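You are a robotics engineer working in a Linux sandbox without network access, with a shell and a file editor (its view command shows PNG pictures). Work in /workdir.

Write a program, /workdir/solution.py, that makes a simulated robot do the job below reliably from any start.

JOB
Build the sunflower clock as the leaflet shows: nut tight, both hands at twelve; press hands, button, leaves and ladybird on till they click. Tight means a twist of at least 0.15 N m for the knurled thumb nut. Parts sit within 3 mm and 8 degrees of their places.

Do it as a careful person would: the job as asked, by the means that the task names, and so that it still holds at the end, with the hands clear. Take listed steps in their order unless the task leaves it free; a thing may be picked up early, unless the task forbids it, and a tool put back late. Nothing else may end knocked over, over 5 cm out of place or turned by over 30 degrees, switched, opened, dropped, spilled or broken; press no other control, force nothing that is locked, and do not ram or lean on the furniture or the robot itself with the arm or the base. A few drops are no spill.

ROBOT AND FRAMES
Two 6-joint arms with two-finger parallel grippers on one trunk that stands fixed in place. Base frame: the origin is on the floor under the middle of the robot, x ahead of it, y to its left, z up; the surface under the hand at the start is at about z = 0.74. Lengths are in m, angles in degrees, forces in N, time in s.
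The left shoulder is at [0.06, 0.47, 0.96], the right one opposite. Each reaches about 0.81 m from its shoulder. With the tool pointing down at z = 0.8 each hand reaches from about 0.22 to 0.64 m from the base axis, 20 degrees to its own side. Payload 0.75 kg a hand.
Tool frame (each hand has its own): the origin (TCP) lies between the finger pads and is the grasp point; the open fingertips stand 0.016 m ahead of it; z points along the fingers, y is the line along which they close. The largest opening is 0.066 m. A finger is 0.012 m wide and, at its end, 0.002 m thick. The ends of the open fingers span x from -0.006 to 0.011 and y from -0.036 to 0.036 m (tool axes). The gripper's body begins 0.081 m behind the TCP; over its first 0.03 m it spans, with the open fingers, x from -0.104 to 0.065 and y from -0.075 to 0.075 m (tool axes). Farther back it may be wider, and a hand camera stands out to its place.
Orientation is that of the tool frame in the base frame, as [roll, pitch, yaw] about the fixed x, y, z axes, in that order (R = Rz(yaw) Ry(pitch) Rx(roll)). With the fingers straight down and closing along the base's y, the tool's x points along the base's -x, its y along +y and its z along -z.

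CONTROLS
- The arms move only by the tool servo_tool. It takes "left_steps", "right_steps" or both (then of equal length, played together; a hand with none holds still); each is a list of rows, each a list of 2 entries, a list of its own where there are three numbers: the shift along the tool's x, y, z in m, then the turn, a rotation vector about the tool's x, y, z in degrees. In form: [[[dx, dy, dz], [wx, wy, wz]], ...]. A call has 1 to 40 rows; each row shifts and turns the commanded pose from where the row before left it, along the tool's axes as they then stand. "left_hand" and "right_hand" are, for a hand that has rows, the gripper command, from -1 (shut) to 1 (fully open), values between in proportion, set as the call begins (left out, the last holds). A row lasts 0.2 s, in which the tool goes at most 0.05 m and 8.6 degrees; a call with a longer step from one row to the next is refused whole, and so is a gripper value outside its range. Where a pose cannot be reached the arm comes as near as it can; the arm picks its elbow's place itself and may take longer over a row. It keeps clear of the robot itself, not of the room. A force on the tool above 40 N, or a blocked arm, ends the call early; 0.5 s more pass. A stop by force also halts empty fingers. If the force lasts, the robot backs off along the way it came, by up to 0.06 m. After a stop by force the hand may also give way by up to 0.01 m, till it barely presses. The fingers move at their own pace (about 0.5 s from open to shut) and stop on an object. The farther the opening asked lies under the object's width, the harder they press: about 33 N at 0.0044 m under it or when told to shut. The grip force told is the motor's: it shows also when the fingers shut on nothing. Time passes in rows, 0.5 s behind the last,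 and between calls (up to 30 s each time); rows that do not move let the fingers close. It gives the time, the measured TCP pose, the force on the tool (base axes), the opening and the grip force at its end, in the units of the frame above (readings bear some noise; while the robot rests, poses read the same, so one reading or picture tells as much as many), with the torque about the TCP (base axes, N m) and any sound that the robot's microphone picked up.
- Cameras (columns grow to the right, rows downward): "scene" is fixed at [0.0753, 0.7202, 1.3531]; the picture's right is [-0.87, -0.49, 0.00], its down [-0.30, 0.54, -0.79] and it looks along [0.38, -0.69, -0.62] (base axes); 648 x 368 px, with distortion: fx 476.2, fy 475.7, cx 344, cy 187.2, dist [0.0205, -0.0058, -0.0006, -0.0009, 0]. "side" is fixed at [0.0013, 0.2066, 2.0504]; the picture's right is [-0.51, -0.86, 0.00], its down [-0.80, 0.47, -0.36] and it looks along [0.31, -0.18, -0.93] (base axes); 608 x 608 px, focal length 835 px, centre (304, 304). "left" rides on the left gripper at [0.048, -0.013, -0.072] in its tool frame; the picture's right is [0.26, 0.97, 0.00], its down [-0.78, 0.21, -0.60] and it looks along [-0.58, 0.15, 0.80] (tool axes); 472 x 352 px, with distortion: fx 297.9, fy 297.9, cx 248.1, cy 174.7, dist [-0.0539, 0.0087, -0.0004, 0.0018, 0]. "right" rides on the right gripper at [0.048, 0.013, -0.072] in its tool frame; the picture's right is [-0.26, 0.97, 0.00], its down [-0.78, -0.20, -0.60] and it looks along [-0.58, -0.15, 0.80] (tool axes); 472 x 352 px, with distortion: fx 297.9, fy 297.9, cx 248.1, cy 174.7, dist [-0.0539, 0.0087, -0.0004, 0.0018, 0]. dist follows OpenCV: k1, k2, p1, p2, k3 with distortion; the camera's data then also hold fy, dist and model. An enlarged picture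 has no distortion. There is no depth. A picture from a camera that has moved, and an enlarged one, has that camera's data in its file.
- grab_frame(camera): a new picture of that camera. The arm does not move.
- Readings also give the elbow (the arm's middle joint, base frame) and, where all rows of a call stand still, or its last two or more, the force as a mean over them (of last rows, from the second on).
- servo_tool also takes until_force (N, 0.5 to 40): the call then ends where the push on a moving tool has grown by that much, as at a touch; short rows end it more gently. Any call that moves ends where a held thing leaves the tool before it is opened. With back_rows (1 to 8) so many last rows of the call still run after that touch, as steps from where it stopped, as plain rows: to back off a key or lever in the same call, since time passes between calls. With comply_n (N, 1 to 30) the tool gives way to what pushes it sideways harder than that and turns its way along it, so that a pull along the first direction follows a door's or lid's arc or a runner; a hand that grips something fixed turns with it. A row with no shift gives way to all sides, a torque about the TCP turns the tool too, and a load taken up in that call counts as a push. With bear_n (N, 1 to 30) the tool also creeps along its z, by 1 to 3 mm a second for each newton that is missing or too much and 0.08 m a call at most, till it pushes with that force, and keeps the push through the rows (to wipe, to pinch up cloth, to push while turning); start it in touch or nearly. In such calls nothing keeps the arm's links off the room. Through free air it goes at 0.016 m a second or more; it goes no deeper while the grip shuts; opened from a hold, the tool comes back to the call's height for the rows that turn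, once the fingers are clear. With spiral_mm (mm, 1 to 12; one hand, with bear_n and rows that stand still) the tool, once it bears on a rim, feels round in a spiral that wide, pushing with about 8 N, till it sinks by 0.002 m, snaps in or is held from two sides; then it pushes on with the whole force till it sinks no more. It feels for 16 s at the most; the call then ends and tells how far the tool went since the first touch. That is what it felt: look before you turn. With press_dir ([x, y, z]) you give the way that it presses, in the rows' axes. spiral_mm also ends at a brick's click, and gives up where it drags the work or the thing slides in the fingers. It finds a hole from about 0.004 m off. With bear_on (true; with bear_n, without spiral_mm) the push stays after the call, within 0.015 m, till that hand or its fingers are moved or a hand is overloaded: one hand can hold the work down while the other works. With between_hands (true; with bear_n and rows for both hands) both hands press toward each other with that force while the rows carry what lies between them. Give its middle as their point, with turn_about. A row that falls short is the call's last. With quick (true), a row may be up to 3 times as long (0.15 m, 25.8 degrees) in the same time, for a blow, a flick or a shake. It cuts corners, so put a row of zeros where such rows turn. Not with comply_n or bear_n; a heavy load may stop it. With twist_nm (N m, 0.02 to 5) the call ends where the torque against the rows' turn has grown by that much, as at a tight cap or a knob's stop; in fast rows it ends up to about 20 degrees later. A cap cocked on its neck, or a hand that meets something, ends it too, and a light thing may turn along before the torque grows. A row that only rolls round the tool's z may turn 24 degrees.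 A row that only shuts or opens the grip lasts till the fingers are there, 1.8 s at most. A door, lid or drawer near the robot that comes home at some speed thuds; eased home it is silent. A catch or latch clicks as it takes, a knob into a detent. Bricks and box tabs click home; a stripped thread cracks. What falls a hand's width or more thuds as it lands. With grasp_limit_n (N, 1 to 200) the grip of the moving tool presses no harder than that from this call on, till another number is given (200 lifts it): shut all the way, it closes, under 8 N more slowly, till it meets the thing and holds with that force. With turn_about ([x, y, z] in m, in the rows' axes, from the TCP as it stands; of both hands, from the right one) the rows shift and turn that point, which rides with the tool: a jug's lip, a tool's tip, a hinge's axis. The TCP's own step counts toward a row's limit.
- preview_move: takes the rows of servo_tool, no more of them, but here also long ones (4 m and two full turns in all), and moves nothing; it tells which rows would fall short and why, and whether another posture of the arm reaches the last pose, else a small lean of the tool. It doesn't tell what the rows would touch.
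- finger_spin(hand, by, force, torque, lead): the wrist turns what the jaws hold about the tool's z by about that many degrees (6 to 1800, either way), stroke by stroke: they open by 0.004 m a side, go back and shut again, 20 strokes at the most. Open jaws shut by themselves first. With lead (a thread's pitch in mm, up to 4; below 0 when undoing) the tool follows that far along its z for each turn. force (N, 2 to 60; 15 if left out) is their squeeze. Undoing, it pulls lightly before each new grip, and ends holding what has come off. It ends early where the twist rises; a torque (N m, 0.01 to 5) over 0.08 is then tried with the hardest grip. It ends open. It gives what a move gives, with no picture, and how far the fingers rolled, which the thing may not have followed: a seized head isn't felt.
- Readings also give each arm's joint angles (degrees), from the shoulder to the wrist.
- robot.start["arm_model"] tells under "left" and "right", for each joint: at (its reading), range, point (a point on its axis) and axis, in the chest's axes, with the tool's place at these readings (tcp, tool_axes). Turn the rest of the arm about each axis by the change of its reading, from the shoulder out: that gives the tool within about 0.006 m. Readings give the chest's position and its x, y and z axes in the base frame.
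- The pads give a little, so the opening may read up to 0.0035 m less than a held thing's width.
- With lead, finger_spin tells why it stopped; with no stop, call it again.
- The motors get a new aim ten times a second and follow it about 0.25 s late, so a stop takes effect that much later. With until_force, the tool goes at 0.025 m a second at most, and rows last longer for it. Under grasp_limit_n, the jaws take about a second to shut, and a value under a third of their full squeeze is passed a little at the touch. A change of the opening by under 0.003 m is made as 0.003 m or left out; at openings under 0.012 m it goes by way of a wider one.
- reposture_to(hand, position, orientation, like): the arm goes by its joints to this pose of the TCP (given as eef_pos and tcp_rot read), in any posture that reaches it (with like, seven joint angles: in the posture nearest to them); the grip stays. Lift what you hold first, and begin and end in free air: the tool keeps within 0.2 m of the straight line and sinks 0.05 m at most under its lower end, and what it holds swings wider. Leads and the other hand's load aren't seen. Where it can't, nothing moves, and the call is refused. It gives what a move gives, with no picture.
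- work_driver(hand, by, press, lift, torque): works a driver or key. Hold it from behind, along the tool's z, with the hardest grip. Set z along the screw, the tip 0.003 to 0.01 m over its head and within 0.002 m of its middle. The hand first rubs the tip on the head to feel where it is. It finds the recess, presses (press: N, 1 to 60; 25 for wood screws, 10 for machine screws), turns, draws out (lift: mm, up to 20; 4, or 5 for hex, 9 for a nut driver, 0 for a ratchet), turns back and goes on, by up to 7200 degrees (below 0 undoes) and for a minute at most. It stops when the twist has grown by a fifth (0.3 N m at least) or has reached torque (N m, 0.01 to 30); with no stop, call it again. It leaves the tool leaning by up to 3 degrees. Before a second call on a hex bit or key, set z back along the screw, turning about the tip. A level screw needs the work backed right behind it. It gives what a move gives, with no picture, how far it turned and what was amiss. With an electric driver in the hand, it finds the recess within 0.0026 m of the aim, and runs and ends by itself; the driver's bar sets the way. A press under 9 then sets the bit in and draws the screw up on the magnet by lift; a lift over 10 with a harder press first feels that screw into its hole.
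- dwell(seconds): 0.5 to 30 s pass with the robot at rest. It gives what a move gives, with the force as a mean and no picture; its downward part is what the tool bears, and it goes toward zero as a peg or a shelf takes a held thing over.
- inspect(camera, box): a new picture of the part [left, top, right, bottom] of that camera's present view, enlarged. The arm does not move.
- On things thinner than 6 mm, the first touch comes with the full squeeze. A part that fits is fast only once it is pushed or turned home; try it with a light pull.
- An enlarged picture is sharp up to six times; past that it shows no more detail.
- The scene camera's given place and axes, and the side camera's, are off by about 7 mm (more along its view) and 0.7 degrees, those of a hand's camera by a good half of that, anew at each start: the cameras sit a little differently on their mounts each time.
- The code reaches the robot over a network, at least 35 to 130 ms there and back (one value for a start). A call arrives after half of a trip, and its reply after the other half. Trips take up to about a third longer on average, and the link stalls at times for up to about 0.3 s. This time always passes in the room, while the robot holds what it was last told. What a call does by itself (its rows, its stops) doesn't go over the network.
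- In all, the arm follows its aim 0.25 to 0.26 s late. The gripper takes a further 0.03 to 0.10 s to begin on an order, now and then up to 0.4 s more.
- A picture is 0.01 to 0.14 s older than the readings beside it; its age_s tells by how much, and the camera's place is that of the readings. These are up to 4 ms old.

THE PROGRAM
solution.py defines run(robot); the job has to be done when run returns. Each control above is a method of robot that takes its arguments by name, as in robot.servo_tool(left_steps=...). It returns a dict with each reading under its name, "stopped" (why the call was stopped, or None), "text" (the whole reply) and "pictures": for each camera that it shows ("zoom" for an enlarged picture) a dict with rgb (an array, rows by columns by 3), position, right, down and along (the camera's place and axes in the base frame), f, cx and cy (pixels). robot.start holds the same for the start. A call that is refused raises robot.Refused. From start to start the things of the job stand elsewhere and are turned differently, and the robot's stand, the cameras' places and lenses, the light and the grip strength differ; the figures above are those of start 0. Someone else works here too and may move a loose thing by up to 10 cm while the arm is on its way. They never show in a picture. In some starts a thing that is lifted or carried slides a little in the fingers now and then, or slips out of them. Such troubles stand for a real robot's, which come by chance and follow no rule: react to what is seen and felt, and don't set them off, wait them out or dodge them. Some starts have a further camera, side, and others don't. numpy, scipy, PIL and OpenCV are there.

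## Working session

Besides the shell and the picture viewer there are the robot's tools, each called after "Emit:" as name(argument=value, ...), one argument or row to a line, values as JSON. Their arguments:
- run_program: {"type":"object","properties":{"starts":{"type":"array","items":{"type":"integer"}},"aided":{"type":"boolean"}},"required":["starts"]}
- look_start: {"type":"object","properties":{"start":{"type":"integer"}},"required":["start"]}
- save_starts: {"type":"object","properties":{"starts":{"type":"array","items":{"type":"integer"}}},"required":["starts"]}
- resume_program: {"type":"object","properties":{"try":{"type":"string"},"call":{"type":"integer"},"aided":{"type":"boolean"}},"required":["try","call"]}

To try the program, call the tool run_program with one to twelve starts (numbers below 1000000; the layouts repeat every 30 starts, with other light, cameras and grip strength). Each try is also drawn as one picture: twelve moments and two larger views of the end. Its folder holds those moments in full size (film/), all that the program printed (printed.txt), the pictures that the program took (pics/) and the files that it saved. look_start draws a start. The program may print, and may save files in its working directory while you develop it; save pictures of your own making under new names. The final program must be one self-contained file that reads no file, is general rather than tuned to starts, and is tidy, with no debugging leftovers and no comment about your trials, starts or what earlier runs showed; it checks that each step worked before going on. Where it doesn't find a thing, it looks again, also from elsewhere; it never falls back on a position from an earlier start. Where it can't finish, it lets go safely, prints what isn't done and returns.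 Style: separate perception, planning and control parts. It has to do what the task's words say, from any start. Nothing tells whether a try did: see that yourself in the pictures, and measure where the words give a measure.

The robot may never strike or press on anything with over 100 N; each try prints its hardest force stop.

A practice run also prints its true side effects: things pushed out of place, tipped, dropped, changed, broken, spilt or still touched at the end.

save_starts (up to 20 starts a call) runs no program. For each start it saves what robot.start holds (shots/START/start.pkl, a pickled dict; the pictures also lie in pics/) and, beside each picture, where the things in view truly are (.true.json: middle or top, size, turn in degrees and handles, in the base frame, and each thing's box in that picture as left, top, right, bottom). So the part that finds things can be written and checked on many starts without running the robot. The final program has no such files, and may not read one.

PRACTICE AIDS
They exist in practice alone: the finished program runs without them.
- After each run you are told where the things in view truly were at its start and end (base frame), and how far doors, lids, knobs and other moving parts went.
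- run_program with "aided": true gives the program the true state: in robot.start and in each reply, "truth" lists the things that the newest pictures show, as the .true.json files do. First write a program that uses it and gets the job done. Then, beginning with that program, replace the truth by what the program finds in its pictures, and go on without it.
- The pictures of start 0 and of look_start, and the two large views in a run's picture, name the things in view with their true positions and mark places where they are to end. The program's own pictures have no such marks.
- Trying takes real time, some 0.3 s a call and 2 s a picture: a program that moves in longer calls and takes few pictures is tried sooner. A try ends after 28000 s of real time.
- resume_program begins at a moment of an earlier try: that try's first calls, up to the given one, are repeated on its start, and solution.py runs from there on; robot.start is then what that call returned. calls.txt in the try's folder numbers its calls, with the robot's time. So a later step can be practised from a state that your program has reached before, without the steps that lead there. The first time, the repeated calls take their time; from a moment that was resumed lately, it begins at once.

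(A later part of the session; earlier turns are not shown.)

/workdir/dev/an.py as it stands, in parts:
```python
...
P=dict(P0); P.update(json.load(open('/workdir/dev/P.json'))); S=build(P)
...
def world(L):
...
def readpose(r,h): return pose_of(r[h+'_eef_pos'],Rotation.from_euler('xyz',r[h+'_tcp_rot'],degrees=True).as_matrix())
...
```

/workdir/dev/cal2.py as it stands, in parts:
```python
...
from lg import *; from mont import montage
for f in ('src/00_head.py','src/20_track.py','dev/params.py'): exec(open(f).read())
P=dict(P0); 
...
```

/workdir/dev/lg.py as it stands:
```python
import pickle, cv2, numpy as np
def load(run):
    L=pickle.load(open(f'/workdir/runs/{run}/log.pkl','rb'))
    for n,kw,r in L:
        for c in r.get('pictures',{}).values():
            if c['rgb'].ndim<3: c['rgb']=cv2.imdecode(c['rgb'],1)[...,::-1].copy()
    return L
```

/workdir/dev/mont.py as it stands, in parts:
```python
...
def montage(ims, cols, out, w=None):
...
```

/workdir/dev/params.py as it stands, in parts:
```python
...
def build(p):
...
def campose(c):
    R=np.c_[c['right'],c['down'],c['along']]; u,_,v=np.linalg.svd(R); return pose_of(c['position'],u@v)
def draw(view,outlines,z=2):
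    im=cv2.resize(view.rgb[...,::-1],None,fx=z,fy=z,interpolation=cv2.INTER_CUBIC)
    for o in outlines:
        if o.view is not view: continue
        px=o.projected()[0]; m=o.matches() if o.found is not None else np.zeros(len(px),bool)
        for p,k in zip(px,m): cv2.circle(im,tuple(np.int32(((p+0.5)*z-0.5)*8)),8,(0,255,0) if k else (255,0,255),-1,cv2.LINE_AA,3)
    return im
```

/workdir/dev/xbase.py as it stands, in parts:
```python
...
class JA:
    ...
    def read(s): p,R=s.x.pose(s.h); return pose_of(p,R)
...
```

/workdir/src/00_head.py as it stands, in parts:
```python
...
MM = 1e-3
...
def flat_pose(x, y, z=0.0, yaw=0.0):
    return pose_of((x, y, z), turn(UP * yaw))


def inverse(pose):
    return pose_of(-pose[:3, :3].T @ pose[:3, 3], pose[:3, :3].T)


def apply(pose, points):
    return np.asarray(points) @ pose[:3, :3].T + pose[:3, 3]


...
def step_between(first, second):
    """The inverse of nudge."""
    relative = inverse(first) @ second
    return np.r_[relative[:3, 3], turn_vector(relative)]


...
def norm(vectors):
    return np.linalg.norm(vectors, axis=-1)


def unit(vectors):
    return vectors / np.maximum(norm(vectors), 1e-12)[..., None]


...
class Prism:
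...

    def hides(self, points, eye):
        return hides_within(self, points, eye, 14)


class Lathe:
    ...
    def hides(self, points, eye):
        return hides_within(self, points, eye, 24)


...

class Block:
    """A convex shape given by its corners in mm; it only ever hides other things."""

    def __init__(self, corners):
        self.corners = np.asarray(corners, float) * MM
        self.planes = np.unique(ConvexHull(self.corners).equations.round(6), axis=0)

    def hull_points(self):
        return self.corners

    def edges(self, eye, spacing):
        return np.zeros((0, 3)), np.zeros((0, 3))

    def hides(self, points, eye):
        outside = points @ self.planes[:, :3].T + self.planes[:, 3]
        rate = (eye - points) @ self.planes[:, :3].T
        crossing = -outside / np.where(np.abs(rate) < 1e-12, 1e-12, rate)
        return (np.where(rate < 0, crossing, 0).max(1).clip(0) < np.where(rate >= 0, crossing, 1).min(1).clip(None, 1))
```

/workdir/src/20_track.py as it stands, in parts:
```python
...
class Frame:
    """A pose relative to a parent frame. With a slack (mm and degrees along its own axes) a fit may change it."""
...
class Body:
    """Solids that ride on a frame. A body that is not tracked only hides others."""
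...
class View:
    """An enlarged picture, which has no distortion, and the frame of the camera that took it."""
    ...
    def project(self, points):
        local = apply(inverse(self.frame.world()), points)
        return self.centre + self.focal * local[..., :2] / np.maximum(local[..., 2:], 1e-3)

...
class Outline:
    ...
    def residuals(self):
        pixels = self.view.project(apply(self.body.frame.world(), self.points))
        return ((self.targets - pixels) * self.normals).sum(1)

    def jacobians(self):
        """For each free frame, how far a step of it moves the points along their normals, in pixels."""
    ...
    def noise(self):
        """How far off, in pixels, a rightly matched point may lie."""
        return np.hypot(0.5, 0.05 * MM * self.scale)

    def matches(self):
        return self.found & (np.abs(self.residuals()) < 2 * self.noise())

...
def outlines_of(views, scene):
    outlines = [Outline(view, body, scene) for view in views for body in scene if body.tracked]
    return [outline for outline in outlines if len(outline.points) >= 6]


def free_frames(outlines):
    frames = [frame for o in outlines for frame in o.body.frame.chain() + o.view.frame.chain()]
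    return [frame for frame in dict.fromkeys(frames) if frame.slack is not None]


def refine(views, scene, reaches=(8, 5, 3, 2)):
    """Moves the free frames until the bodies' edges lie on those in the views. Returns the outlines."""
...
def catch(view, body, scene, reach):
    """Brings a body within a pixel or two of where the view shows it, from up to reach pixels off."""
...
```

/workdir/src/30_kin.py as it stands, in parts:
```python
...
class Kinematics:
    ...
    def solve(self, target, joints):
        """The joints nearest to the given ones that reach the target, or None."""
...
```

View /workdir/start0/pics/000_side.png

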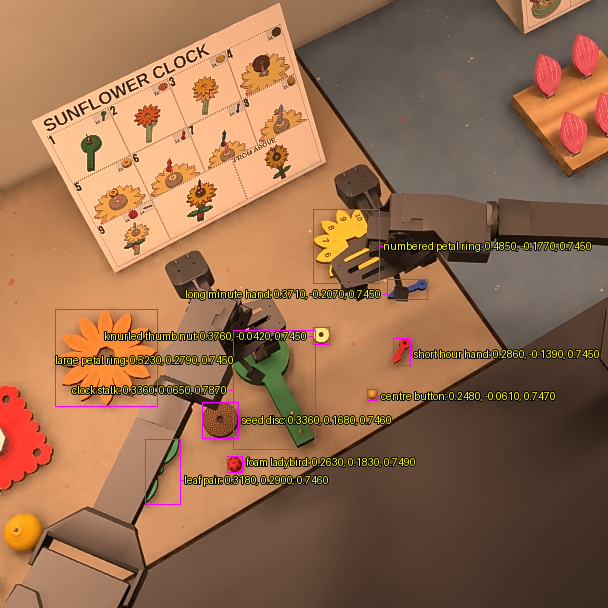

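View /workdir/start0/pics/000_scene.png

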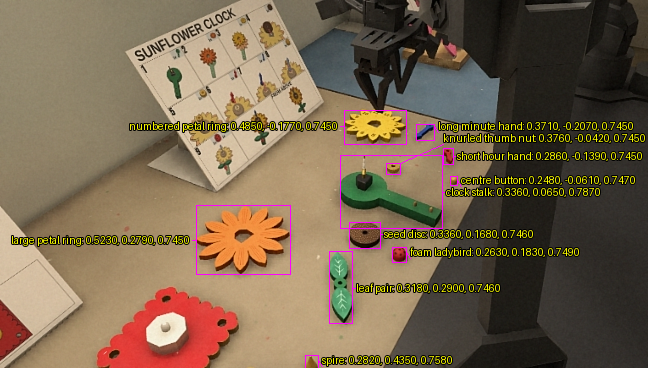

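```bash
cd /workdir && cat shots/0/pics/000_side.true.json | python3 -c "
import json,sys
d=json.load(sys.stdin)
for t in (d if isinstance(d,list) else d.get('things',d)): print(t)
"; cat dev/e3.py; cat dev/e2.py
```

```text
{'name': 'clock stalk', 'centre': [0.336, 0.065, 0.787], 'size': [0.091, 0.205, 0.095], 'yaw': -93.0, 'tilt': 0, 'foot_top_z': [0.74, 0.835], 'box': [233, 330, 315, 449]}
{'name': 'large petal ring', 'centre': [0.523, 0.279, 0.745], 'size': [0.158, 0.158, 0.011], 'yaw': -100.0, 'tilt': 0, 'foot_top_z': [0.74, 0.751], 'box': [55, 309, 157, 406]}
{'name': 'numbered petal ring', 'centre': [0.485, -0.177, 0.745], 'size': [0.148, 0.148, 0.011], 'yaw': 172.0, 'tilt': 0, 'foot_top_z': [0.74, 0.751], 'box': [313, 209, 379, 283]}
{'name': 'seed disc', 'centre': [0.336, 0.168, 0.746], 'size': [0.056, 0.056, 0.012], 'yaw': -102.0, 'tilt': 0, 'foot_top_z': [0.74, 0.752], 'box': [202, 402, 238, 438]}
{'name': 'knurled thumb nut', 'centre': [0.376, -0.042, 0.745], 'size': [0.027, 0.027, 0.01], 'yaw': 170.0, 'tilt': 0, 'foot_top_z': [0.74, 0.75], 'box': [313, 327, 329, 344]}
{'name': 'short hour hand', 'centre': [0.286, -0.139, 0.745], 'size': [0.018, 0.05, 0.01], 'yaw': 30.0, 'tilt': 0, 'foot_top_z': [0.74, 0.749], 'box': [393, 338, 410, 365]}
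{'name': 'long minute hand', 'centre': [0.371, -0.207, 0.745], 'size': [0.018, 0.073, 0.01], 'yaw': -9.0, 'tilt': 0, 'foot_top_z': [0.74, 0.749], 'box': [387, 279, 427, 299]}
{'name': 'centre button', 'centre': [0.248, -0.061, 0.747], 'size': [0.015, 0.015, 0.014], 'yaw': 34.0, 'tilt': 0, 'foot_top_z': [0.74, 0.753], 'box': [367, 389, 377, 400]}
{'name': 'leaf pair', 'centre': [0.318, 0.29, 0.746], 'size': [0.136, 0.043, 0.012], 'yaw': -66.0, 'tilt': 0, 'foot_top_z': [0.74, 0.752], 'box': [145, 439, 180, 504]}
{'name': 'foam ladybird', 'centre': [0.263, 0.183, 0.749], 'size': [0.023, 0.023, 0.018], 'yaw': -142.0, 'tilt': 0, 'foot_top_z': [0.74, 0.758], 'box': [227, 456, 242, 472]}
{'name': 'spire', 'centre': [0.282, 0.435, 0.758], 'size': [0.017, 0.017, 0.036], 'yaw': -90.0, 'tilt': 0, 'foot_top_z': [0.74, 0.776]}
def run(robot):
    x=X(robot)
    T={t['name']:t for t in robot.start['truth']}
    def shot(h,pts=(),z=3):
        x.call('dwell',seconds=0.5)
        c=x.call('grab_frame',camera=h)['pictures'][h]
        for p in pts: x.call('inspect',camera=h,box=zbox(c,proj(c,p)[0],z))
    x.go('right',[0.30,-0.30,1.0],down(30))
    head=np.array([0.393,0.062,0.8])
    # low view of the shaft from the left shoulder's side
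    u=np.array([np.cos(np.radians(-50)),np.sin(np.radians(-50)),0])
    x.go('left',head-u*0.05+[0,0,0.1],down(-50,30))
    x.go('left',head-u*0.045+[0,0,0.025],down(-50,30))
    shot('left',[head+[0,0,0.025],head+[0,0,0.005],head+[0,0,-0.015]],2)
    x.go('left',[0.26,0.10,0.88],down(-90,25))
    x.go('left',[0.265,0.105,0.795],down(-90,25))
    shot('left',[[0.28,0.068,0.767],[0.248,0.07,0.767]],3)
    x.go('left',[0.26,0.22,0.88],down(-90,20))
    x.go('left',[0.263,0.215,0.78],down(-90,20))
    shot('left',[T['foam ladybird']['centre']],3)
    x.go('left',[0.26,0.22,0.9],down(-90,20))
    x.go('right',[0.248,-0.09,0.9],down(90,20))
    x.go('right',[0.248,-0.09,0.78],down(90,20))
    shot('right',[T['centre button']['centre']],3)
    x.go('right',[0.248,-0.09,0.9],down(90,20))
    # look at each other's fingers
    x.go('right',[0.25,-0.07,0.95],down(90,50))
    for yaw in (0,-90,-45):
        x.go('left',[0.25,0.06,0.93],down(yaw))
        for g in (1,-0.5):
            x.call('servo_tool',left_steps=[[[0,0,0],[0,0,0]]],left_hand=g)
            shot('right',[x.pose('left')[0]+[0,0,0.02]],1.6)
    x.save()
def run(robot):
    x=X(robot)
    T={t['name']:t for t in robot.start['truth']}
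    x.go('left',[0.30,0.50,1.08],down(-30)); x.go('right',[0.30,-0.50,1.08],down(30))
    for cam in ('scene','side'):
        r=x.call('grab_frame',camera=cam); c=r['pictures'][cam]
        for t in r['truth']: T[t['name']]=t
        for n,t in list(T.items())[:10]:
            uv=proj(c,t['centre'])[0]
            d=np.linalg.norm(np.array(t['centre'])-c['position']); px=max(t['size'])*c['f']/d*1.1+12
            z=min(6,c['rgb'].shape[0]/px)
            x.call('inspect',camera=cam,box=zbox(c,uv,z)); x.log[-1][1]['_name']=n
    x.save()
```

```bash
cd /workdir && cat > tmp/v1.py <<'E'
exec(open('/workdir/dev/an.py').read())
L=load('008_start0')
ims=[]
for i,(n,kw,r) in enumerate(L):
    if n=='inspect': ims.append(r['pictures']['zoom']['rgb'][...,::-1]); print(i,kw,r['pictures']['zoom']['f'])
montage(ims[-6:],3,'tmp/a.png')
montage(ims[:6],3,'tmp/b.png')
E
python3 tmp/v1.py
```

```text
6 {'camera': 'left', 'box': [109, 118, 345, 294]} 581.9
7 {'camera': 'left', 'box': [116, 76, 352, 252]} 583.9
8 {'camera': 'left', 'box': [122, 39, 358, 215]} 582.5
13 {'camera': 'left', 'box': [202, 77, 359, 195]} 876.1
14 {'camera': 'left', 'box': [134, 59, 292, 176]} 876.4
19 {'camera': 'left', 'box': [156, 77, 313, 195]} 876.1
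25 {'camera': 'right', 'box': [179, 62, 336, 179]} 883.4
32 {'camera': 'right', 'box': [125, 62, 420, 282]} 464.6
36 {'camera': 'right', 'box': [125, 62, 420, 282]} 464.6
41 {'camera': 'right', 'box': [127, 58, 422, 278]} 464.4
45 {'camera': 'right', 'box': [127, 58, 422, 278]} 464.4
50 {'camera': 'right', 'box': [125, 54, 420, 274]} 464.6
54 {'camera': 'right', 'box': [125, 53, 420, 273]} 464.4
```

View /workdir/tmp/a.png

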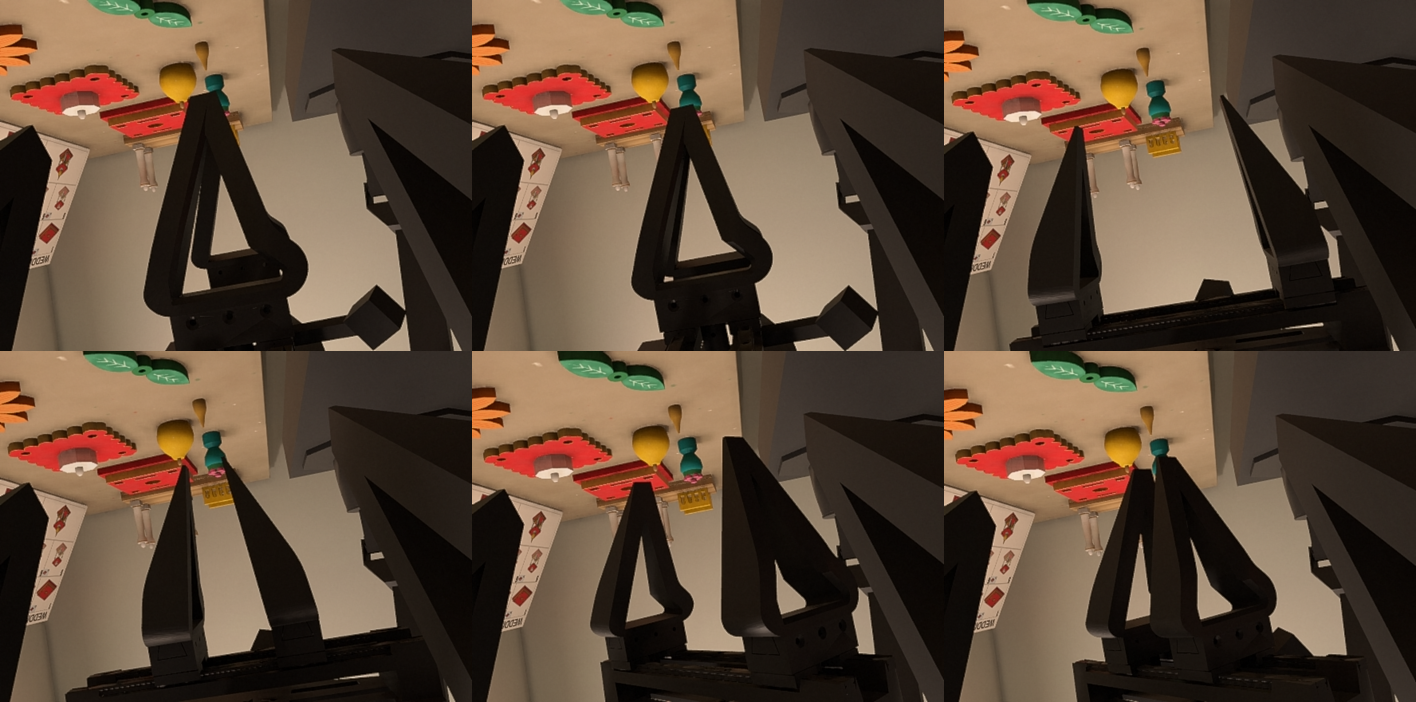

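View /workdir/tmp/b.png

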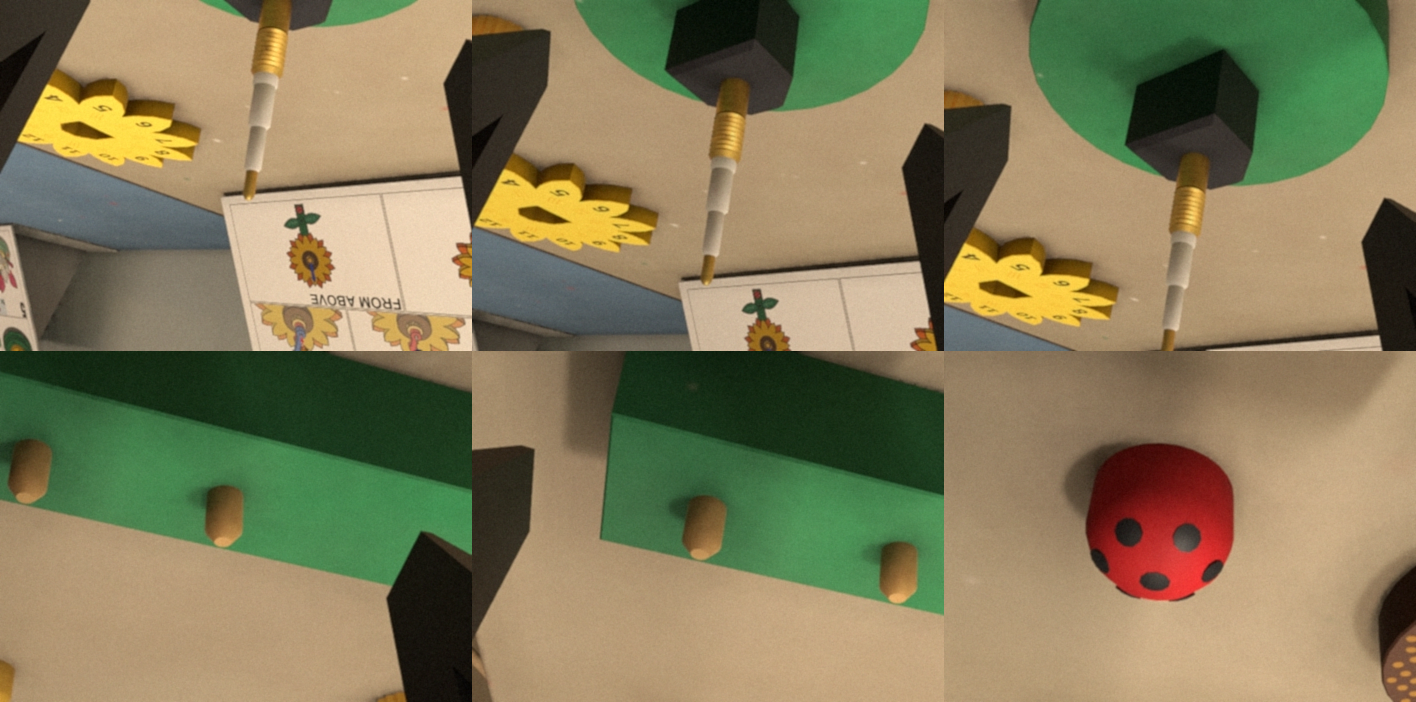

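```bash
cd /workdir && python3 - <<'E'
s=open('src/00_head.py').read()
a=s.index('class Block:')
b=s.index('    def hides(self, points, eye):\n        outside')
s=s[:a]+'''class Block:
    """A convex shape given by its corners in mm."""

    def __init__(self, corners):
        self.corners = np.asarray(corners, float) * MM
        hull = ConvexHull(self.corners)
        self.planes = hull.equations
        self.ridges = [(face, other, *np.delete(hull.simplices[face], k))
                       for face, others in enumerate(hull.neighbors) for k, other in enumerate(others) if face < other]

    def hull_points(self):
        return self.corners

    def edges(self, eye, spacing):
        """Points and tangents on the outline as seen from the eye."""
        facing = self.planes @ np.r_[eye, 1] > 0
        points, tangents = [np.zeros((0, 3))], [np.zeros((0, 3))]
        for face, other, first, second in self.ridges:
            if facing[face] != facing[other]:
                start, way = self.corners[first], self.corners[second] - self.corners[first]
                count = int(norm(np.cross(way, unit(eye - start))) / spacing + 0.5)
                points.append(start + np.outer((np.arange(count) + 0.5) / max(count, 1), way))
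                tangents.append(np.tile(unit(way), (count, 1)))
        return np.vstack(points), np.vstack(tangents)

'''+s[b:]
s=s.replace("outside = points @ self.planes[:, :3].T + self.planes[:, 3]\n","outside = points @ self.planes[:, :3].T + self.planes[:, 3] + 0.03 * MM\n")
open('src/00_head.py','w').write(s)
E
cat dev/cal2.py; python3 - <<'E'
import pickle,numpy as np
s=pickle.load(open('/workdir/shots/5/start.pkl','rb'))
for k,v in s['pictures']['left'].items(): print(k, v if k!='rgb' else v.shape)
print(s['arm_model']['left']); print(s['text'][:1500])
E
```

```text
import sys,json; sys.path.insert(0,'dev')
from lg import *; from mont import montage
for f in ('src/00_head.py','src/20_track.py','dev/params.py'): exec(open(f).read())
P=dict(P0); 
try: P.update(json.load(open('dev/P.json')))
except: P.update(head_r=46.3,stem_l=159.5,peg_r=3.0)
S=build(P); sets=[]
for s in (0,3,7,8,10,14,22,27):
    L=load(f'006_start{s}'); T={NAMES[t['name']]:t for n,kw,r in L for t in r.get('truth',[]) if t['name'] in NAMES}
    bodies={n:Body(n,S[n],Frame(truth_pose(t),slack=[.3,2 if n in OFF else .3,1e-3,1e-3,1e-3,.3])) for n,t in T.items()}; views=[]
    for cam in ('scene','side'):
        pics=[(NAMES[kw['_name']],r['pictures']['zoom']) for n,kw,r in L if n=='inspect' and kw['camera']==cam and kw['_name'] in NAMES]
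        F=Frame(campose(pics[0][1]),slack=[7,7,10,.7,.7,.7]); V={n:View(c,F) for n,c in pics}
        big=[n for n in ('stalk','ring','dial') if n in V]; saved={n:b.frame.slack for n,b in bodies.items()}
        for b in bodies.values(): b.frame.slack=None
        for n in big: catch(V[n],bodies[n],[bodies[n]],70)
        o=refine([V[n] for n in big],list(bodies.values()),(20,12,8,5))
        for n,b in bodies.items(): b.frame.slack=saved[n]
        o=refine(list(V.values()),list(bodies.values()),(10,5))
        if agreement(o)[0]>0.5: views+=list(V.values())
        else: print('drop',s,cam)
    if s==0:
        L=load('008_start0'); groups=[]
        for n,kw,r in L:
            if n=='grab_frame': groups.append([])
            if n=='inspect': groups[-1].append(r['pictures']['zoom'])
        for g,n in zip(groups,('stalk','stalk','ladybird','button')):
            F=Frame(campose(g[0]),slack=[8,8,8,3,3,3]); V=[View(c,F) for c in g]
            saved={k:b.frame.slack for k,b in bodies.items()}
            for b in bodies.values(): b.frame.slack=None
            m=catch(V[-1],bodies[n],[bodies[n]],150); o=refine(V,[bodies[n]],(30,20,20,12,12,8,5)); print(n,m,agreement(o),step_between(F.prior,F.local)/np.repeat([MM,DEG],3))
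            for k,b in bodies.items(): b.frame.slack=saved[k]
            views+=V; close=globals().setdefault('CL',[]); close+=V
    sets.append((views,bodies))
keys=list(P)
dep={}
S0=build(P); PS={}
for it,reach in enumerate((6,5,4,3,2,2)):
    S=build(P); PS={}
    for k in keys:
        q=dict(P); q[k]+=1e-4; S1=build(q)
        for n in S:
            if any(not np.array_equal(np.vstack(getattr(a,'loops',None) or [a.profile]),np.vstack(getattr(b,'loops',None) or [b.profile])) or a.top!=b.top or a.bottom!=b.bottom or not np.array_equal(getattr(a,'centre',0),getattr(b,'centre',0)) for a,b in zip(S[n],S1[n])): PS.setdefault(n,[]).append((keys.index(k),S1[n]))
    H=np.eye(len(keys))*1.0; g=np.zeros(len(keys)); ag={}
    for views,bodies in sets:
        for n,b in bodies.items(): b.solids=S[n]
        os_=refine(views,list(bodies.values()),(reach,)); frames=free_frames(os_)
        if views[0] is sets[0][0][0]: O0=os_
        slot={f:slice(6*k,6*k+6) for k,f in enumerate(frames)}; nf=6*len(frames)
        st=np.concatenate([f.slack for f in frames])**-2.
        A=np.diag(np.r_[st,np.zeros(len(keys))]); bb=np.r_[-st*np.concatenate([step_between(f.prior,f.local) for f in frames]),np.zeros(len(keys))]
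        for o in os_:
            ag.setdefault(o.body.name,[]).append(o.matches())
            r=o.residuals(); sp=max(o.noise(),reach/4); w=o.found/(1+(r/(1.5*sp))**2)**2/(2*sp)**2
            J=np.zeros((len(r),nf+len(keys)))
            for f,blk in o.jacobians(): J[:,slot[f]]=blk
            pose=o.body.frame.world(); eye=apply(inverse(pose),o.eye0 if hasattr(o,'eye0') else o.view.frame.world()[:3,3]); spc=max(4/o.scale,0.3*MM)
            base=np.vstack([s.edges(eye,spc)[0] for s in o.body.solids])
            from scipy.spatial import cKDTree
            d,idx=cKDTree(base).query(o.points); ok=d<0.3e-3
            u0=o.view.project(apply(pose,base[idx]))
            for ki,sol in PS[o.body.name]:
                p1=np.vstack([s.edges(eye,spc)[0] for s in sol])
                if len(p1)!=len(base): ok[:]=False; break
                J[:,nf+ki]=((o.view.project(apply(pose,p1[idx]))-u0)*o.normals).sum(1)/1e-4
            w=w*ok*(np.abs(J[:,nf:]).max(1)<o.scale*MM*5)
            A+=J.T@(J*w[:,None]); bb+=J.T@(w*r)
        K=np.linalg.solve(A[:nf,:nf],A[:nf,nf:]); H+=A[nf:,nf:]-A[nf:,:nf]@K; g+=bb[nf:]-K.T@bb[:nf]
    d=np.linalg.solve(H,g)
    for k,v in zip(keys,d): P[k]+=float(np.clip(v,-1,1))
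    print(it,{n:round(float(np.concatenate(v).mean()),2) for n,v in ag.items()},np.abs(d).max(),flush=True)
sd=np.sqrt(np.diag(np.linalg.inv(H)))
print(' '.join(f'{k}={P[k]:.2f}'+(f'({s:.2f})' if s>0.05 else '') for k,s in zip(keys,sd)))
json.dump(P,open('dev/P.json','w'))
for views,bodies in sets: print({n:(step_between(b.frame.prior,b.frame.local)[1]/MM).round(1) for n,b in bodies.items() if n in OFF})
montage([draw(v,O0,1.6) for v in CL[1:]],3,'tmp/m1.png')
position [0.2295 0.0685 1.1511]
right [-0.252   0.9676  0.0152]
down [0.7816 0.1943 0.5928]
along [ 0.5706  0.1612 -0.8053]
f 297.9
cx 248.1
cy 174.7
fy 297.9
dist [-0.0539  0.0087 -0.0004  0.0018  0.    ]
model radial
age_s 0.018
rgb (352, 472, 3)
{'at': [60.75, 18.61, 0.0, 61.35, 0.06, 100.99, 60.56], 'range': [[-175.0, 175.0], [-104.0, 70.0], [0.0, 0.0], [2.0, 178.0], [-175.0, 175.0], [-105.0, 126.0], [-175.0, 175.0]], 'point': [[0.06, 0.47, -0.0481], [0.06, 0.47, 0.0], [0.06, 0.47, 0.0], [0.1344, 0.3372, 0.2653], [0.2306, 0.1654, 0.3002], [0.2787, 0.0795, 0.3176], [0.2777, 0.0809, 0.2129]], 'axis': [[0.0, 0.0, -1.0], [0.8725, 0.4886, 0.0], [0.0, 0.0, 0.0], [0.8725, 0.4886, 0.0], [-0.4811, 0.8592, -0.1743], [0.8726, 0.4884, -0.001], [0.009, -0.0141, 0.9999]], 'slides': [False, False, False, False, False, False, False], 'tcp': [0.2769, 0.0823, 0.1179], 'tool_axes': [[-1.0, 0.0028, 0.0083], [0.0029, 0.9999, 0.014], [-0.0082, 0.0141, -0.9999]]}
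clock: 0.0
left_eef_pos: [0.2769, 0.0824, 1.0779]
left_tcp_rot: [179.2, -0.5, 179.8]
left_contact_force: [-0.7, -0.2, -0.1]
left_moment: [-0.01, 0.02, -0.03]
left_finger_gap: 0.066
left_gripper_force: 0.0
left_joint angles: [60.8, 18.6, 0.0, 61.3, 0.1, 101.0, 60.6]
left_elbow: [0.134, 0.337, 1.2251]
right_eef_pos: [0.3644, -0.2038, 1.0461]
right_tcp_rot: [-179.4, -0.6, -179.8]
right_contact_force: [-0.3, 0.2, 0.3]
right_moment: [0.01, 0.0, 0.02]
right_finger_gap: 0.066
right_gripper_force: 0.1
right_joint angles: [41.2, 9.3, 0.0, 80.8, 0.0, 90.8, 40.9]
right_elbow: [0.141, -0.3991, 1.2459]
chest position: [-0.0001, -0.0, 0.96]
chest axes: [[1.0, 0.0, 0.0], [0.0, 1.0, 0.0], [0.0, 0.0, 1.0]]
```

```bash
cd /workdir && cat > dev/calib.py <<'E'
from scipy.spatial import cKDTree
def calib(sets,build,P,keys,reaches=(6,4,3,2,2),prior=1.0,verbose=True):
    "sets: list of (views, bodies); bodies have .name keyed into build(P)"
    for it,reach in enumerate(reaches):
        S=build(P); PS={}; h=0.03
        for ki,k in enumerate(keys):
            q=dict(P); q[k]+=h; S1=build(q)
            for n in S:
                if any(sig(a)!=sig(b) for a,b in zip(S[n],S1[n])): PS.setdefault(n,[]).append((ki,S1[n]))
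        H=np.eye(len(keys))*prior; g=np.zeros(len(keys)); ag={}; OS=[]
        for views,bodies in sets:
            for b in bodies:
                if b.name in S: b.solids=S[b.name]
            os_=refine(views,bodies,(reach,)); frames=free_frames(os_); OS.append(os_)
            if not os_: continue
            slot={f:slice(6*k,6*k+6) for k,f in enumerate(frames)}; nf=6*len(frames)
            st=np.concatenate([f.slack for f in frames])**-2.
            A=np.diag(np.r_[st,np.zeros(len(keys))]); bb=np.r_[-st*np.concatenate([step_between(f.prior,f.local) for f in frames]),np.zeros(len(keys))]
            for o in os_:
                ag.setdefault(o.body.name,[]).append(o.matches())
                r=o.residuals(); sp=max(o.noise(),reach/4); w=o.found/(1+(r/(1.5*sp))**2)**2/(2*sp)**2
                J=np.zeros((len(r),nf+len(keys)))
                for f,blk in o.jacobians(): J[:,slot[f]]=blk
                pose=o.body.frame.world(); eye=apply(inverse(pose),o.view.frame.world()[:3,3]); spc=max(2/o.scale,0.15*MM)
                u=o.view.project(apply(pose,o.points))
                def dist(sol):
                    e=[s.edges(eye,spc) for s in sol]; p,t=(np.vstack(a) for a in zip(*e))
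                    d,i=cKDTree(p).query(o.points); foot=p[i]+t[i]*((o.points-p[i])*t[i]).sum(1)[:,None]
                    return ((o.view.project(apply(pose,foot))-u)*o.normals).sum(1),d
                d0,dd=dist(o.body.solids); ok=dd<spc
                for ki,sol in PS.get(o.body.name,[]):
                    J[:,nf+ki]=(dist(sol)[0]-d0)/h
                w=w*ok*(np.abs(J[:,nf:]).max(1)<o.scale*MM*3)
                A+=J.T@(J*w[:,None]); bb+=J.T@(w*r)
            K=np.linalg.solve(A[:nf,:nf],A[:nf,nf:]); H+=A[nf:,nf:]-A[nf:,:nf]@K; g+=bb[nf:]-K.T@bb[:nf]
        d=np.linalg.solve(H,g)
        for k,v in zip(keys,d): P[k]+=float(np.clip(v,-1.5,1.5))
        if verbose: print(it,{n:round(float(np.concatenate(v).mean()),2) for n,v in ag.items()},round(np.abs(d).max(),3),flush=True)
    sd=np.sqrt(np.diag(np.linalg.inv(H)))
    print(' '.join(f'{k}={P[k]:.2f}'+(f'({s:.2f})' if s>0.05 else '') for k,s in zip(keys,sd)))
    return OS
def sig(s):
    return hash(tuple(np.asarray(a,float).tobytes() for a in [getattr(s,'corners',0),getattr(s,'profile',0),getattr(s,'centre',0),getattr(s,'top',0),getattr(s,'bottom',0)]+list(getattr(s,'loops',[]))))
def undist(c):
    K=np.array([[c['f'],0,c['cx']-0.5],[0,c.get('fy',c['f']),c['cy']-0.5],[0,0,1]]); K2=K.copy(); K2[1,1]=c['f']
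    d=dict(c); d['rgb']=cv2.undistort(c['rgb'],K,np.array(c['dist']),None,K2); return d
E
cat > tmp/f1.py <<'E'
exec(open('/workdir/dev/an.py').read()); exec(open('dev/calib.py').read())
F=dict(tx0=-3.5,tx1=3.5,tin=0.,tout=2.,bx0=-13.,bx1=21.,bin=1.,bout=13.,tz=16.)
def fb(p):
    o={}
    for n,s in (('fp',1),('fm',-1)):
        o[n]=[Block([(x,s*y,p['tz']) for x in (p['tx0'],p['tx1']) for y in (p['tin'],p['tout'])]+[(x,s*y,-24) for x in (p['bx0'],p['bx1']) for y in (p['bin'],p['bout'])])]
    return o
def fingers(tool,gap):
    S=fb(F); cap=Block([(x,y,z) for x in (-30,40) for y in (-60,60) for z in (-23,-25)])
    return [Body(n,S[n],Frame(flat_pose(0,s*gap/2),tool)) for n,s in (('fp',1),('fm',-1))]+[Body('cap',[cap],tool,False)]
L=load('008_start0'); ims=[]
for i in (32,36,41,45,50,54):
    r=L[i-2][2]; c=L[i][2]['pictures']['zoom']
    tool=Frame(readpose(r,'left'),slack=[10,10,10,3,3,3]); v=View(c,Frame(campose(c))); B=fingers(tool,r['left_finger_gap'])
    print(r['left_finger_gap'])
    catch(v,B[0],B,70); o=refine([v],B,(25,15,10,6)); ims.append(draw(v,o,1.3)); print(step_between(tool.prior,tool.local)/U)
montage(ims,3,'tmp/a.png')
E
python3 tmp/f1.py
```

```text
0.066
[-4.45 -2.36  2.39 -1.08  2.11 -0.7 ]
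0.0165
[-6.47 -0.55  2.77 -0.13  1.93 -0.56]
0.0658
[-9.91  7.42 -1.34 -0.78  0.94 -1.01]
0.0165
[-7.92  7.34 -0.52 -1.37  0.65  0.38]
0.066
[-9.47  0.34 -2.67 -0.14  2.09  1.7 ]
0.0165
[-6.83  2.93 -1.43  0.94  1.05  0.12]
```

View /workdir/tmp/a.png

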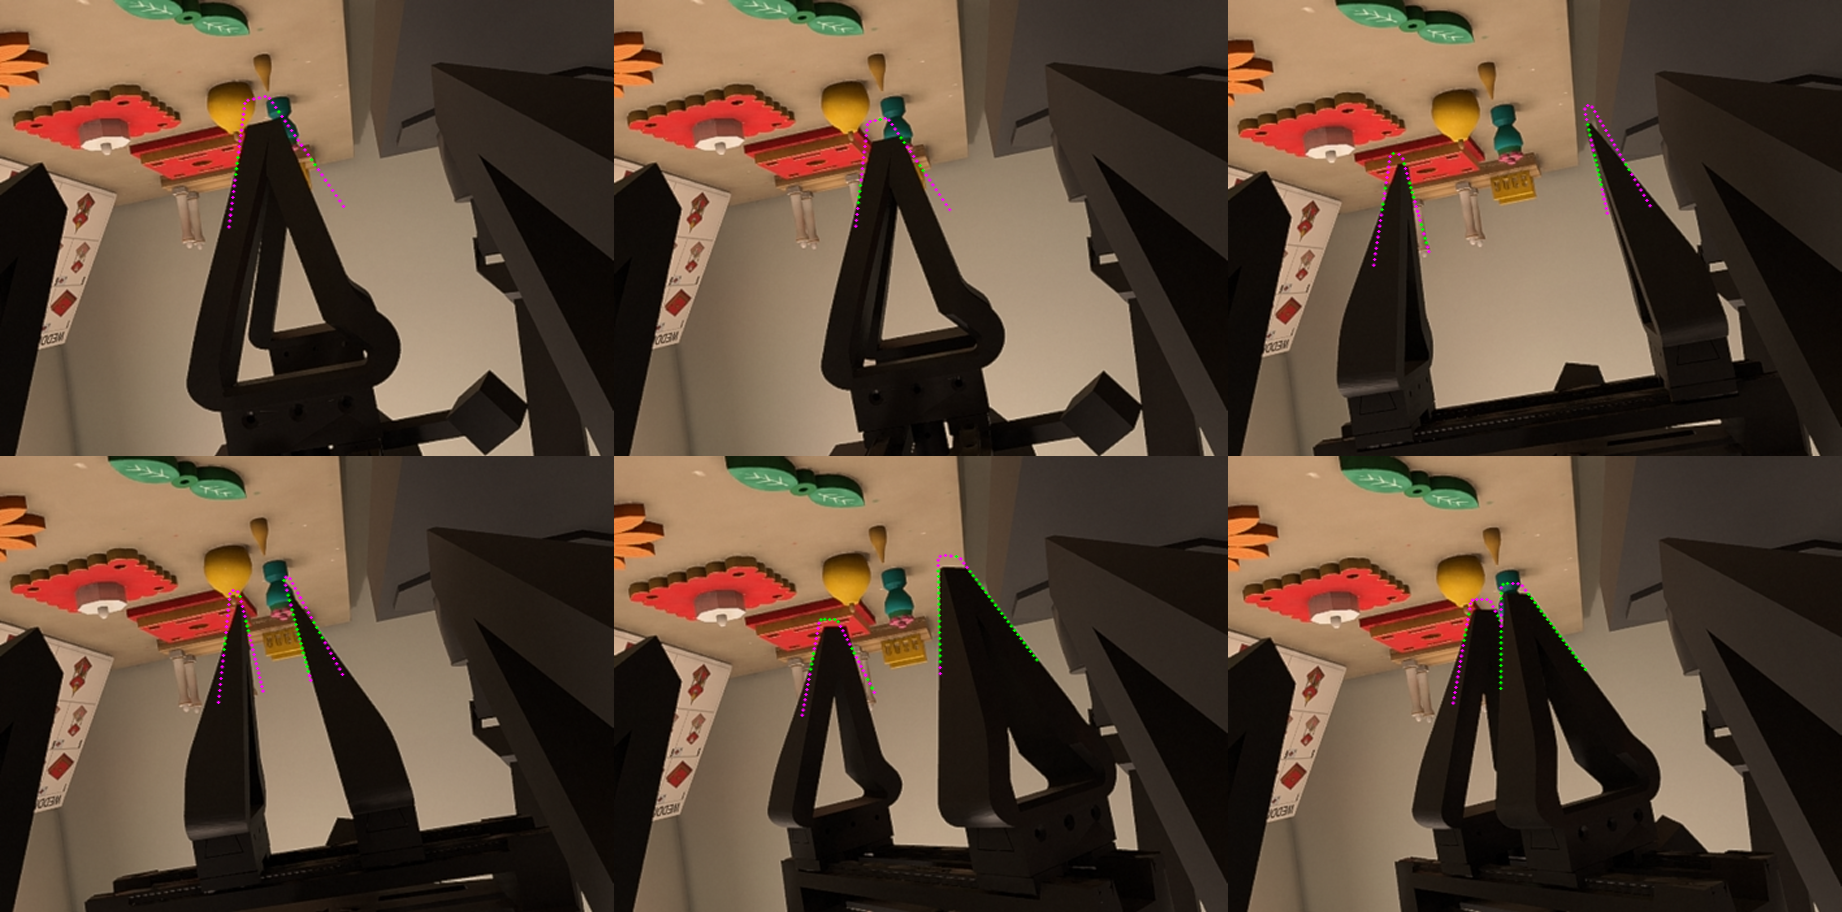

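```bash
cd /workdir && cat > tmp/f1.py <<'E'
exec(open('/workdir/dev/an.py').read()); exec(open('dev/calib.py').read())
F=dict(tx0=-4,tx1=4,tin=0.,tout=1.5,bx0=-11.,bx1=19.,bin=1.,bout=10.5,tz=16.)
def fb(p):
    o={}
    for n,s in (('fp',1),('fm',-1)):
        o[n]=[Block([(x,s*y,p['tz']) for x in (p['tx0'],p['tx1']) for y in (p['tin'],p['tout'])]+[(x,s*y,-24) for x in (p['bx0'],p['bx1']) for y in (p['bin'],p['bout'])])]
    return o
def fingers(tool,gap):
    S=fb(F); cap=Block([(x,y,z) for x in (-30,40) for y in (-60,60) for z in (-23,-25)])
    return [Body(n,S[n],Frame(flat_pose(0,s*gap/2),tool)) for n,s in (('fp',1),('fm',-1))]+[Body('cap',[cap],tool,False)]
L=load('008_start0'); ims=[]
r=L[30][2]; c=L[32][2]['pictures']['zoom']; T=inverse(readpose(r,'left'))@campose(c); print(T)
for uv in [(190,97),(217,91),(145,292),(272,215),(160,215)]:
    d=T[:3,:3]@np.r_[(np.array(uv)-[c['cx'],c['cy']])/c['f'],1]; y=np.sign(T[1,3])*0.033; print((T[:3,3]+d*(y-T[1,3])/d[1])/MM)
import pickle
for s in range(6):
  st=pickle.load(open(f'shots/{s}/start.pkl','rb'))
  for h in ('left','right'):
    c=undist(st['pictures'][h]); tool=Frame(readpose(st,h)); cam=Frame(inverse(tool.local)@campose(c),tool,slack=[4,4,4,.4,.4,.4]); v=View(c,cam); B=fingers(tool,st[h+'_finger_gap'])
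    o=outlines_of([v],B); ims.append(draw(v,o,1))
montage(ims,4,'tmp/a.png')
E
python3 tmp/f1.py
```

```text
[[ 0.97 -0.21 -0.15  0.01]
 [ 0.15  0.03  0.99 -0.21]
 [-0.2  -0.98  0.06 -0.03]
 [ 0.    0.    0.    1.  ]]
[ -9.3  -33.    12.59]
[  1.7  -33.    12.38]
[-42.87 -33.   -59.79]
[ 12.55 -33.   -39.62]
[-30.71 -33.   -30.96]
```

View /workdir/tmp/a.png

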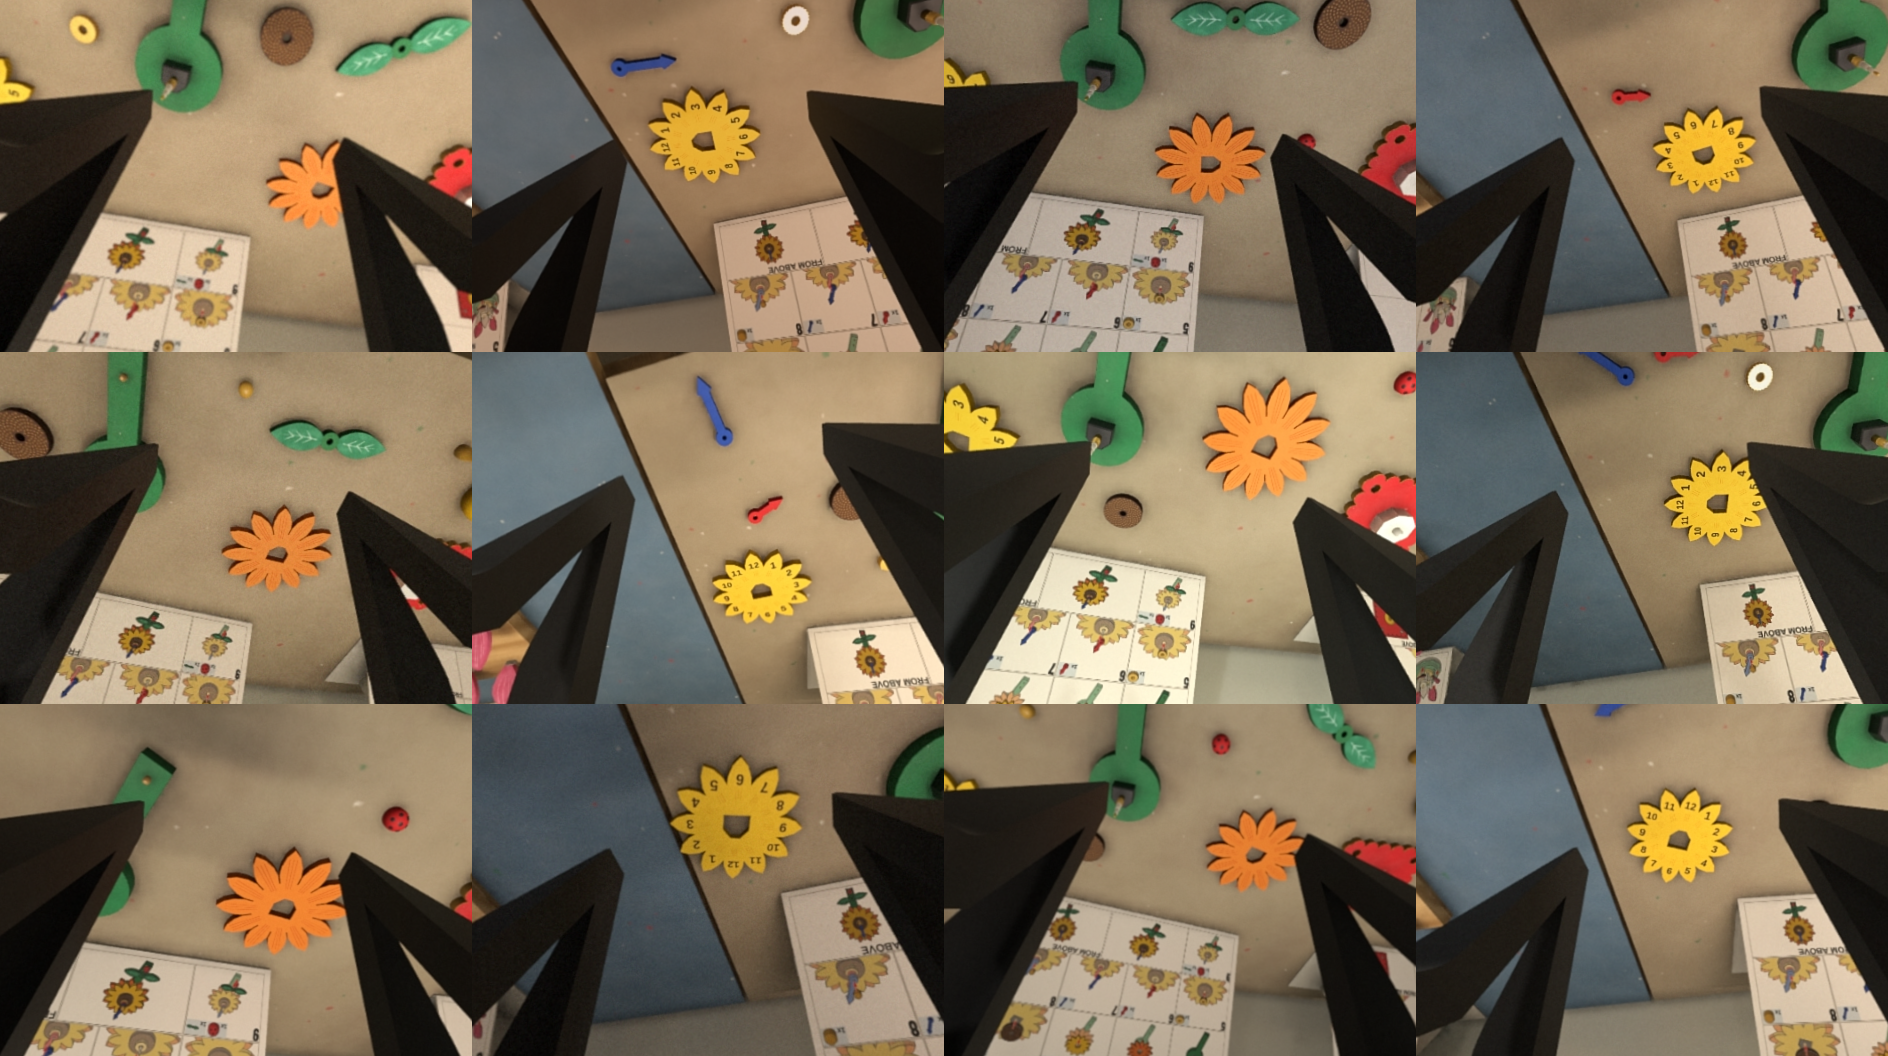

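```bash
cd /workdir && python3 - <<'E'
s=open('src/00_head.py').read()
s=s.replace('''    """A convex shape given by its corners in mm."""

    def __init__(self, corners):
        self.corners = np.asarray(corners, float) * MM
''','''    """A convex shape given by its corners in mm. Among the cut corners, where it goes on, it has no edges."""

    def __init__(self, corners, cut=()):
        self.corners = np.array([*corners, *cut], float) * MM
''').replace('''        self.ridges = [(face, other, *np.delete(hull.simplices[face], k))
                       for face, others in enumerate(hull.neighbors) for k, other in enumerate(others) if face < other]
''','''        ridges = [(face, other, *np.delete(hull.simplices[face], k))
                  for face, others in enumerate(hull.neighbors) for k, other in enumerate(others) if face < other]
        self.ridges = [ridge for ridge in ridges if min(ridge[2:]) < len(corners)]
''')
open('src/00_head.py','w').write(s)
E
cat > tmp/f1.py <<'E'
exec(open('/workdir/dev/an.py').read()); exec(open('dev/calib.py').read())
F=dict(tx0=-5.3,tx1=5.3,tin=0.,tout=1.5,bx0=-15.,bx1=21.,bin=1.,bout=12.5,tz=16.)
def fb(p):
    o={}
    for n,s in (('fp',1),('fm',-1)):
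        o[n]=[Block([(x,s*y,p['tz']) for x in (p['tx0'],p['tx1']) for y in (p['tin'],p['tout'])],[(x,s*y,-24) for x in (p['bx0'],p['bx1']) for y in (p['bin'],p['bout'])])]
    return o
def fingers(tool,gap):
    S=fb(F)
    return [Body(n,S[n],Frame(flat_pose(0,s*gap/2),tool)) for n,s in (('fp',1),('fm',-1))]
L=load('008_start0'); sets=[]
for i in (32,41,50):
    tool=Frame(readpose(L[i-2][2],'left'),slack=[10,10,10,3,3,3])
    for j in (i,i+4):
        r=L[j-2][2]; c=L[j][2]['pictures']['zoom']
        if j>i: tool=Frame(tool.local,slack=[2,2,2,1,1,1])
        v=View(c,Frame(campose(c))); B=fingers(tool,r['left_finger_gap'])
        catch(v,B[0],B,50); o=refine([v],B,(15,10,6)); sets.append(([v],B))
import pickle
for s in range(40):
  st=pickle.load(open(f'shots/{s}/start.pkl','rb'))
  for h in ('left','right'):
    c=undist(st['pictures'][h]); tool=Frame(readpose(st,h)); cam=Frame(inverse(tool.local)@campose(c),tool,slack=[3,3,3,.4,.4,.4]); v=View(c,cam); B=fingers(tool,st[h+'_finger_gap'])
    refine([v],B,(25,15,10)); sets.append(([v],B))
OS=calib(sets,fb,F,list(F),(12,10,8,6,4,3,2,2),prior=0.3)
montage([draw(s[0][0],o,1) for s,o in zip(sets,OS)][:12],4,'tmp/a.png')
E=np.array([step_between(s[0][0].frame.prior,s[0][0].frame.local)/U for s in sets[6:]]); print(E[0::2].mean(0),E[1::2].mean(0),E.std(0),np.abs(E).max(0))
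json.dump(F,open('dev/F.json','w'))
E
time python3 tmp/f1.py
```

```text
0 {'fm': 0.25, 'fp': 0.26} 3.493
1 {'fm': 0.47, 'fp': 0.45} 2.615
2 {'fm': 0.53, 'fp': 0.51} 1.218
3 {'fm': 0.58, 'fp': 0.58} 0.396
4 {'fm': 0.59, 'fp': 0.59} 0.2
5 {'fm': 0.6, 'fp': 0.6} 0.293
6 {'fm': 0.6, 'fp': 0.6} 0.202
7 {'fm': 0.61, 'fp': 0.6} 0.148
tx0=-0.85(0.35) tx1=8.97(0.33) tin=-0.08(0.14) tout=0.55(0.25) bx0=-14.93(0.43) bx1=22.06(0.34) bin=3.76(0.17) bout=16.64(0.38) tz=15.68(0.46)
[ 0.17  0.25  0.15 -0.02 -0.01 -0.01] [ 0.16 -0.17 -0.03 -0.02  0.    0.  ] [2.08 2.49 2.9  0.11 0.11 0.2 ] [5.39 7.47 7.11 0.28 0.27 0.55]
real	0m6.996s
user	0m6.987s
sys	0m0.300s
```

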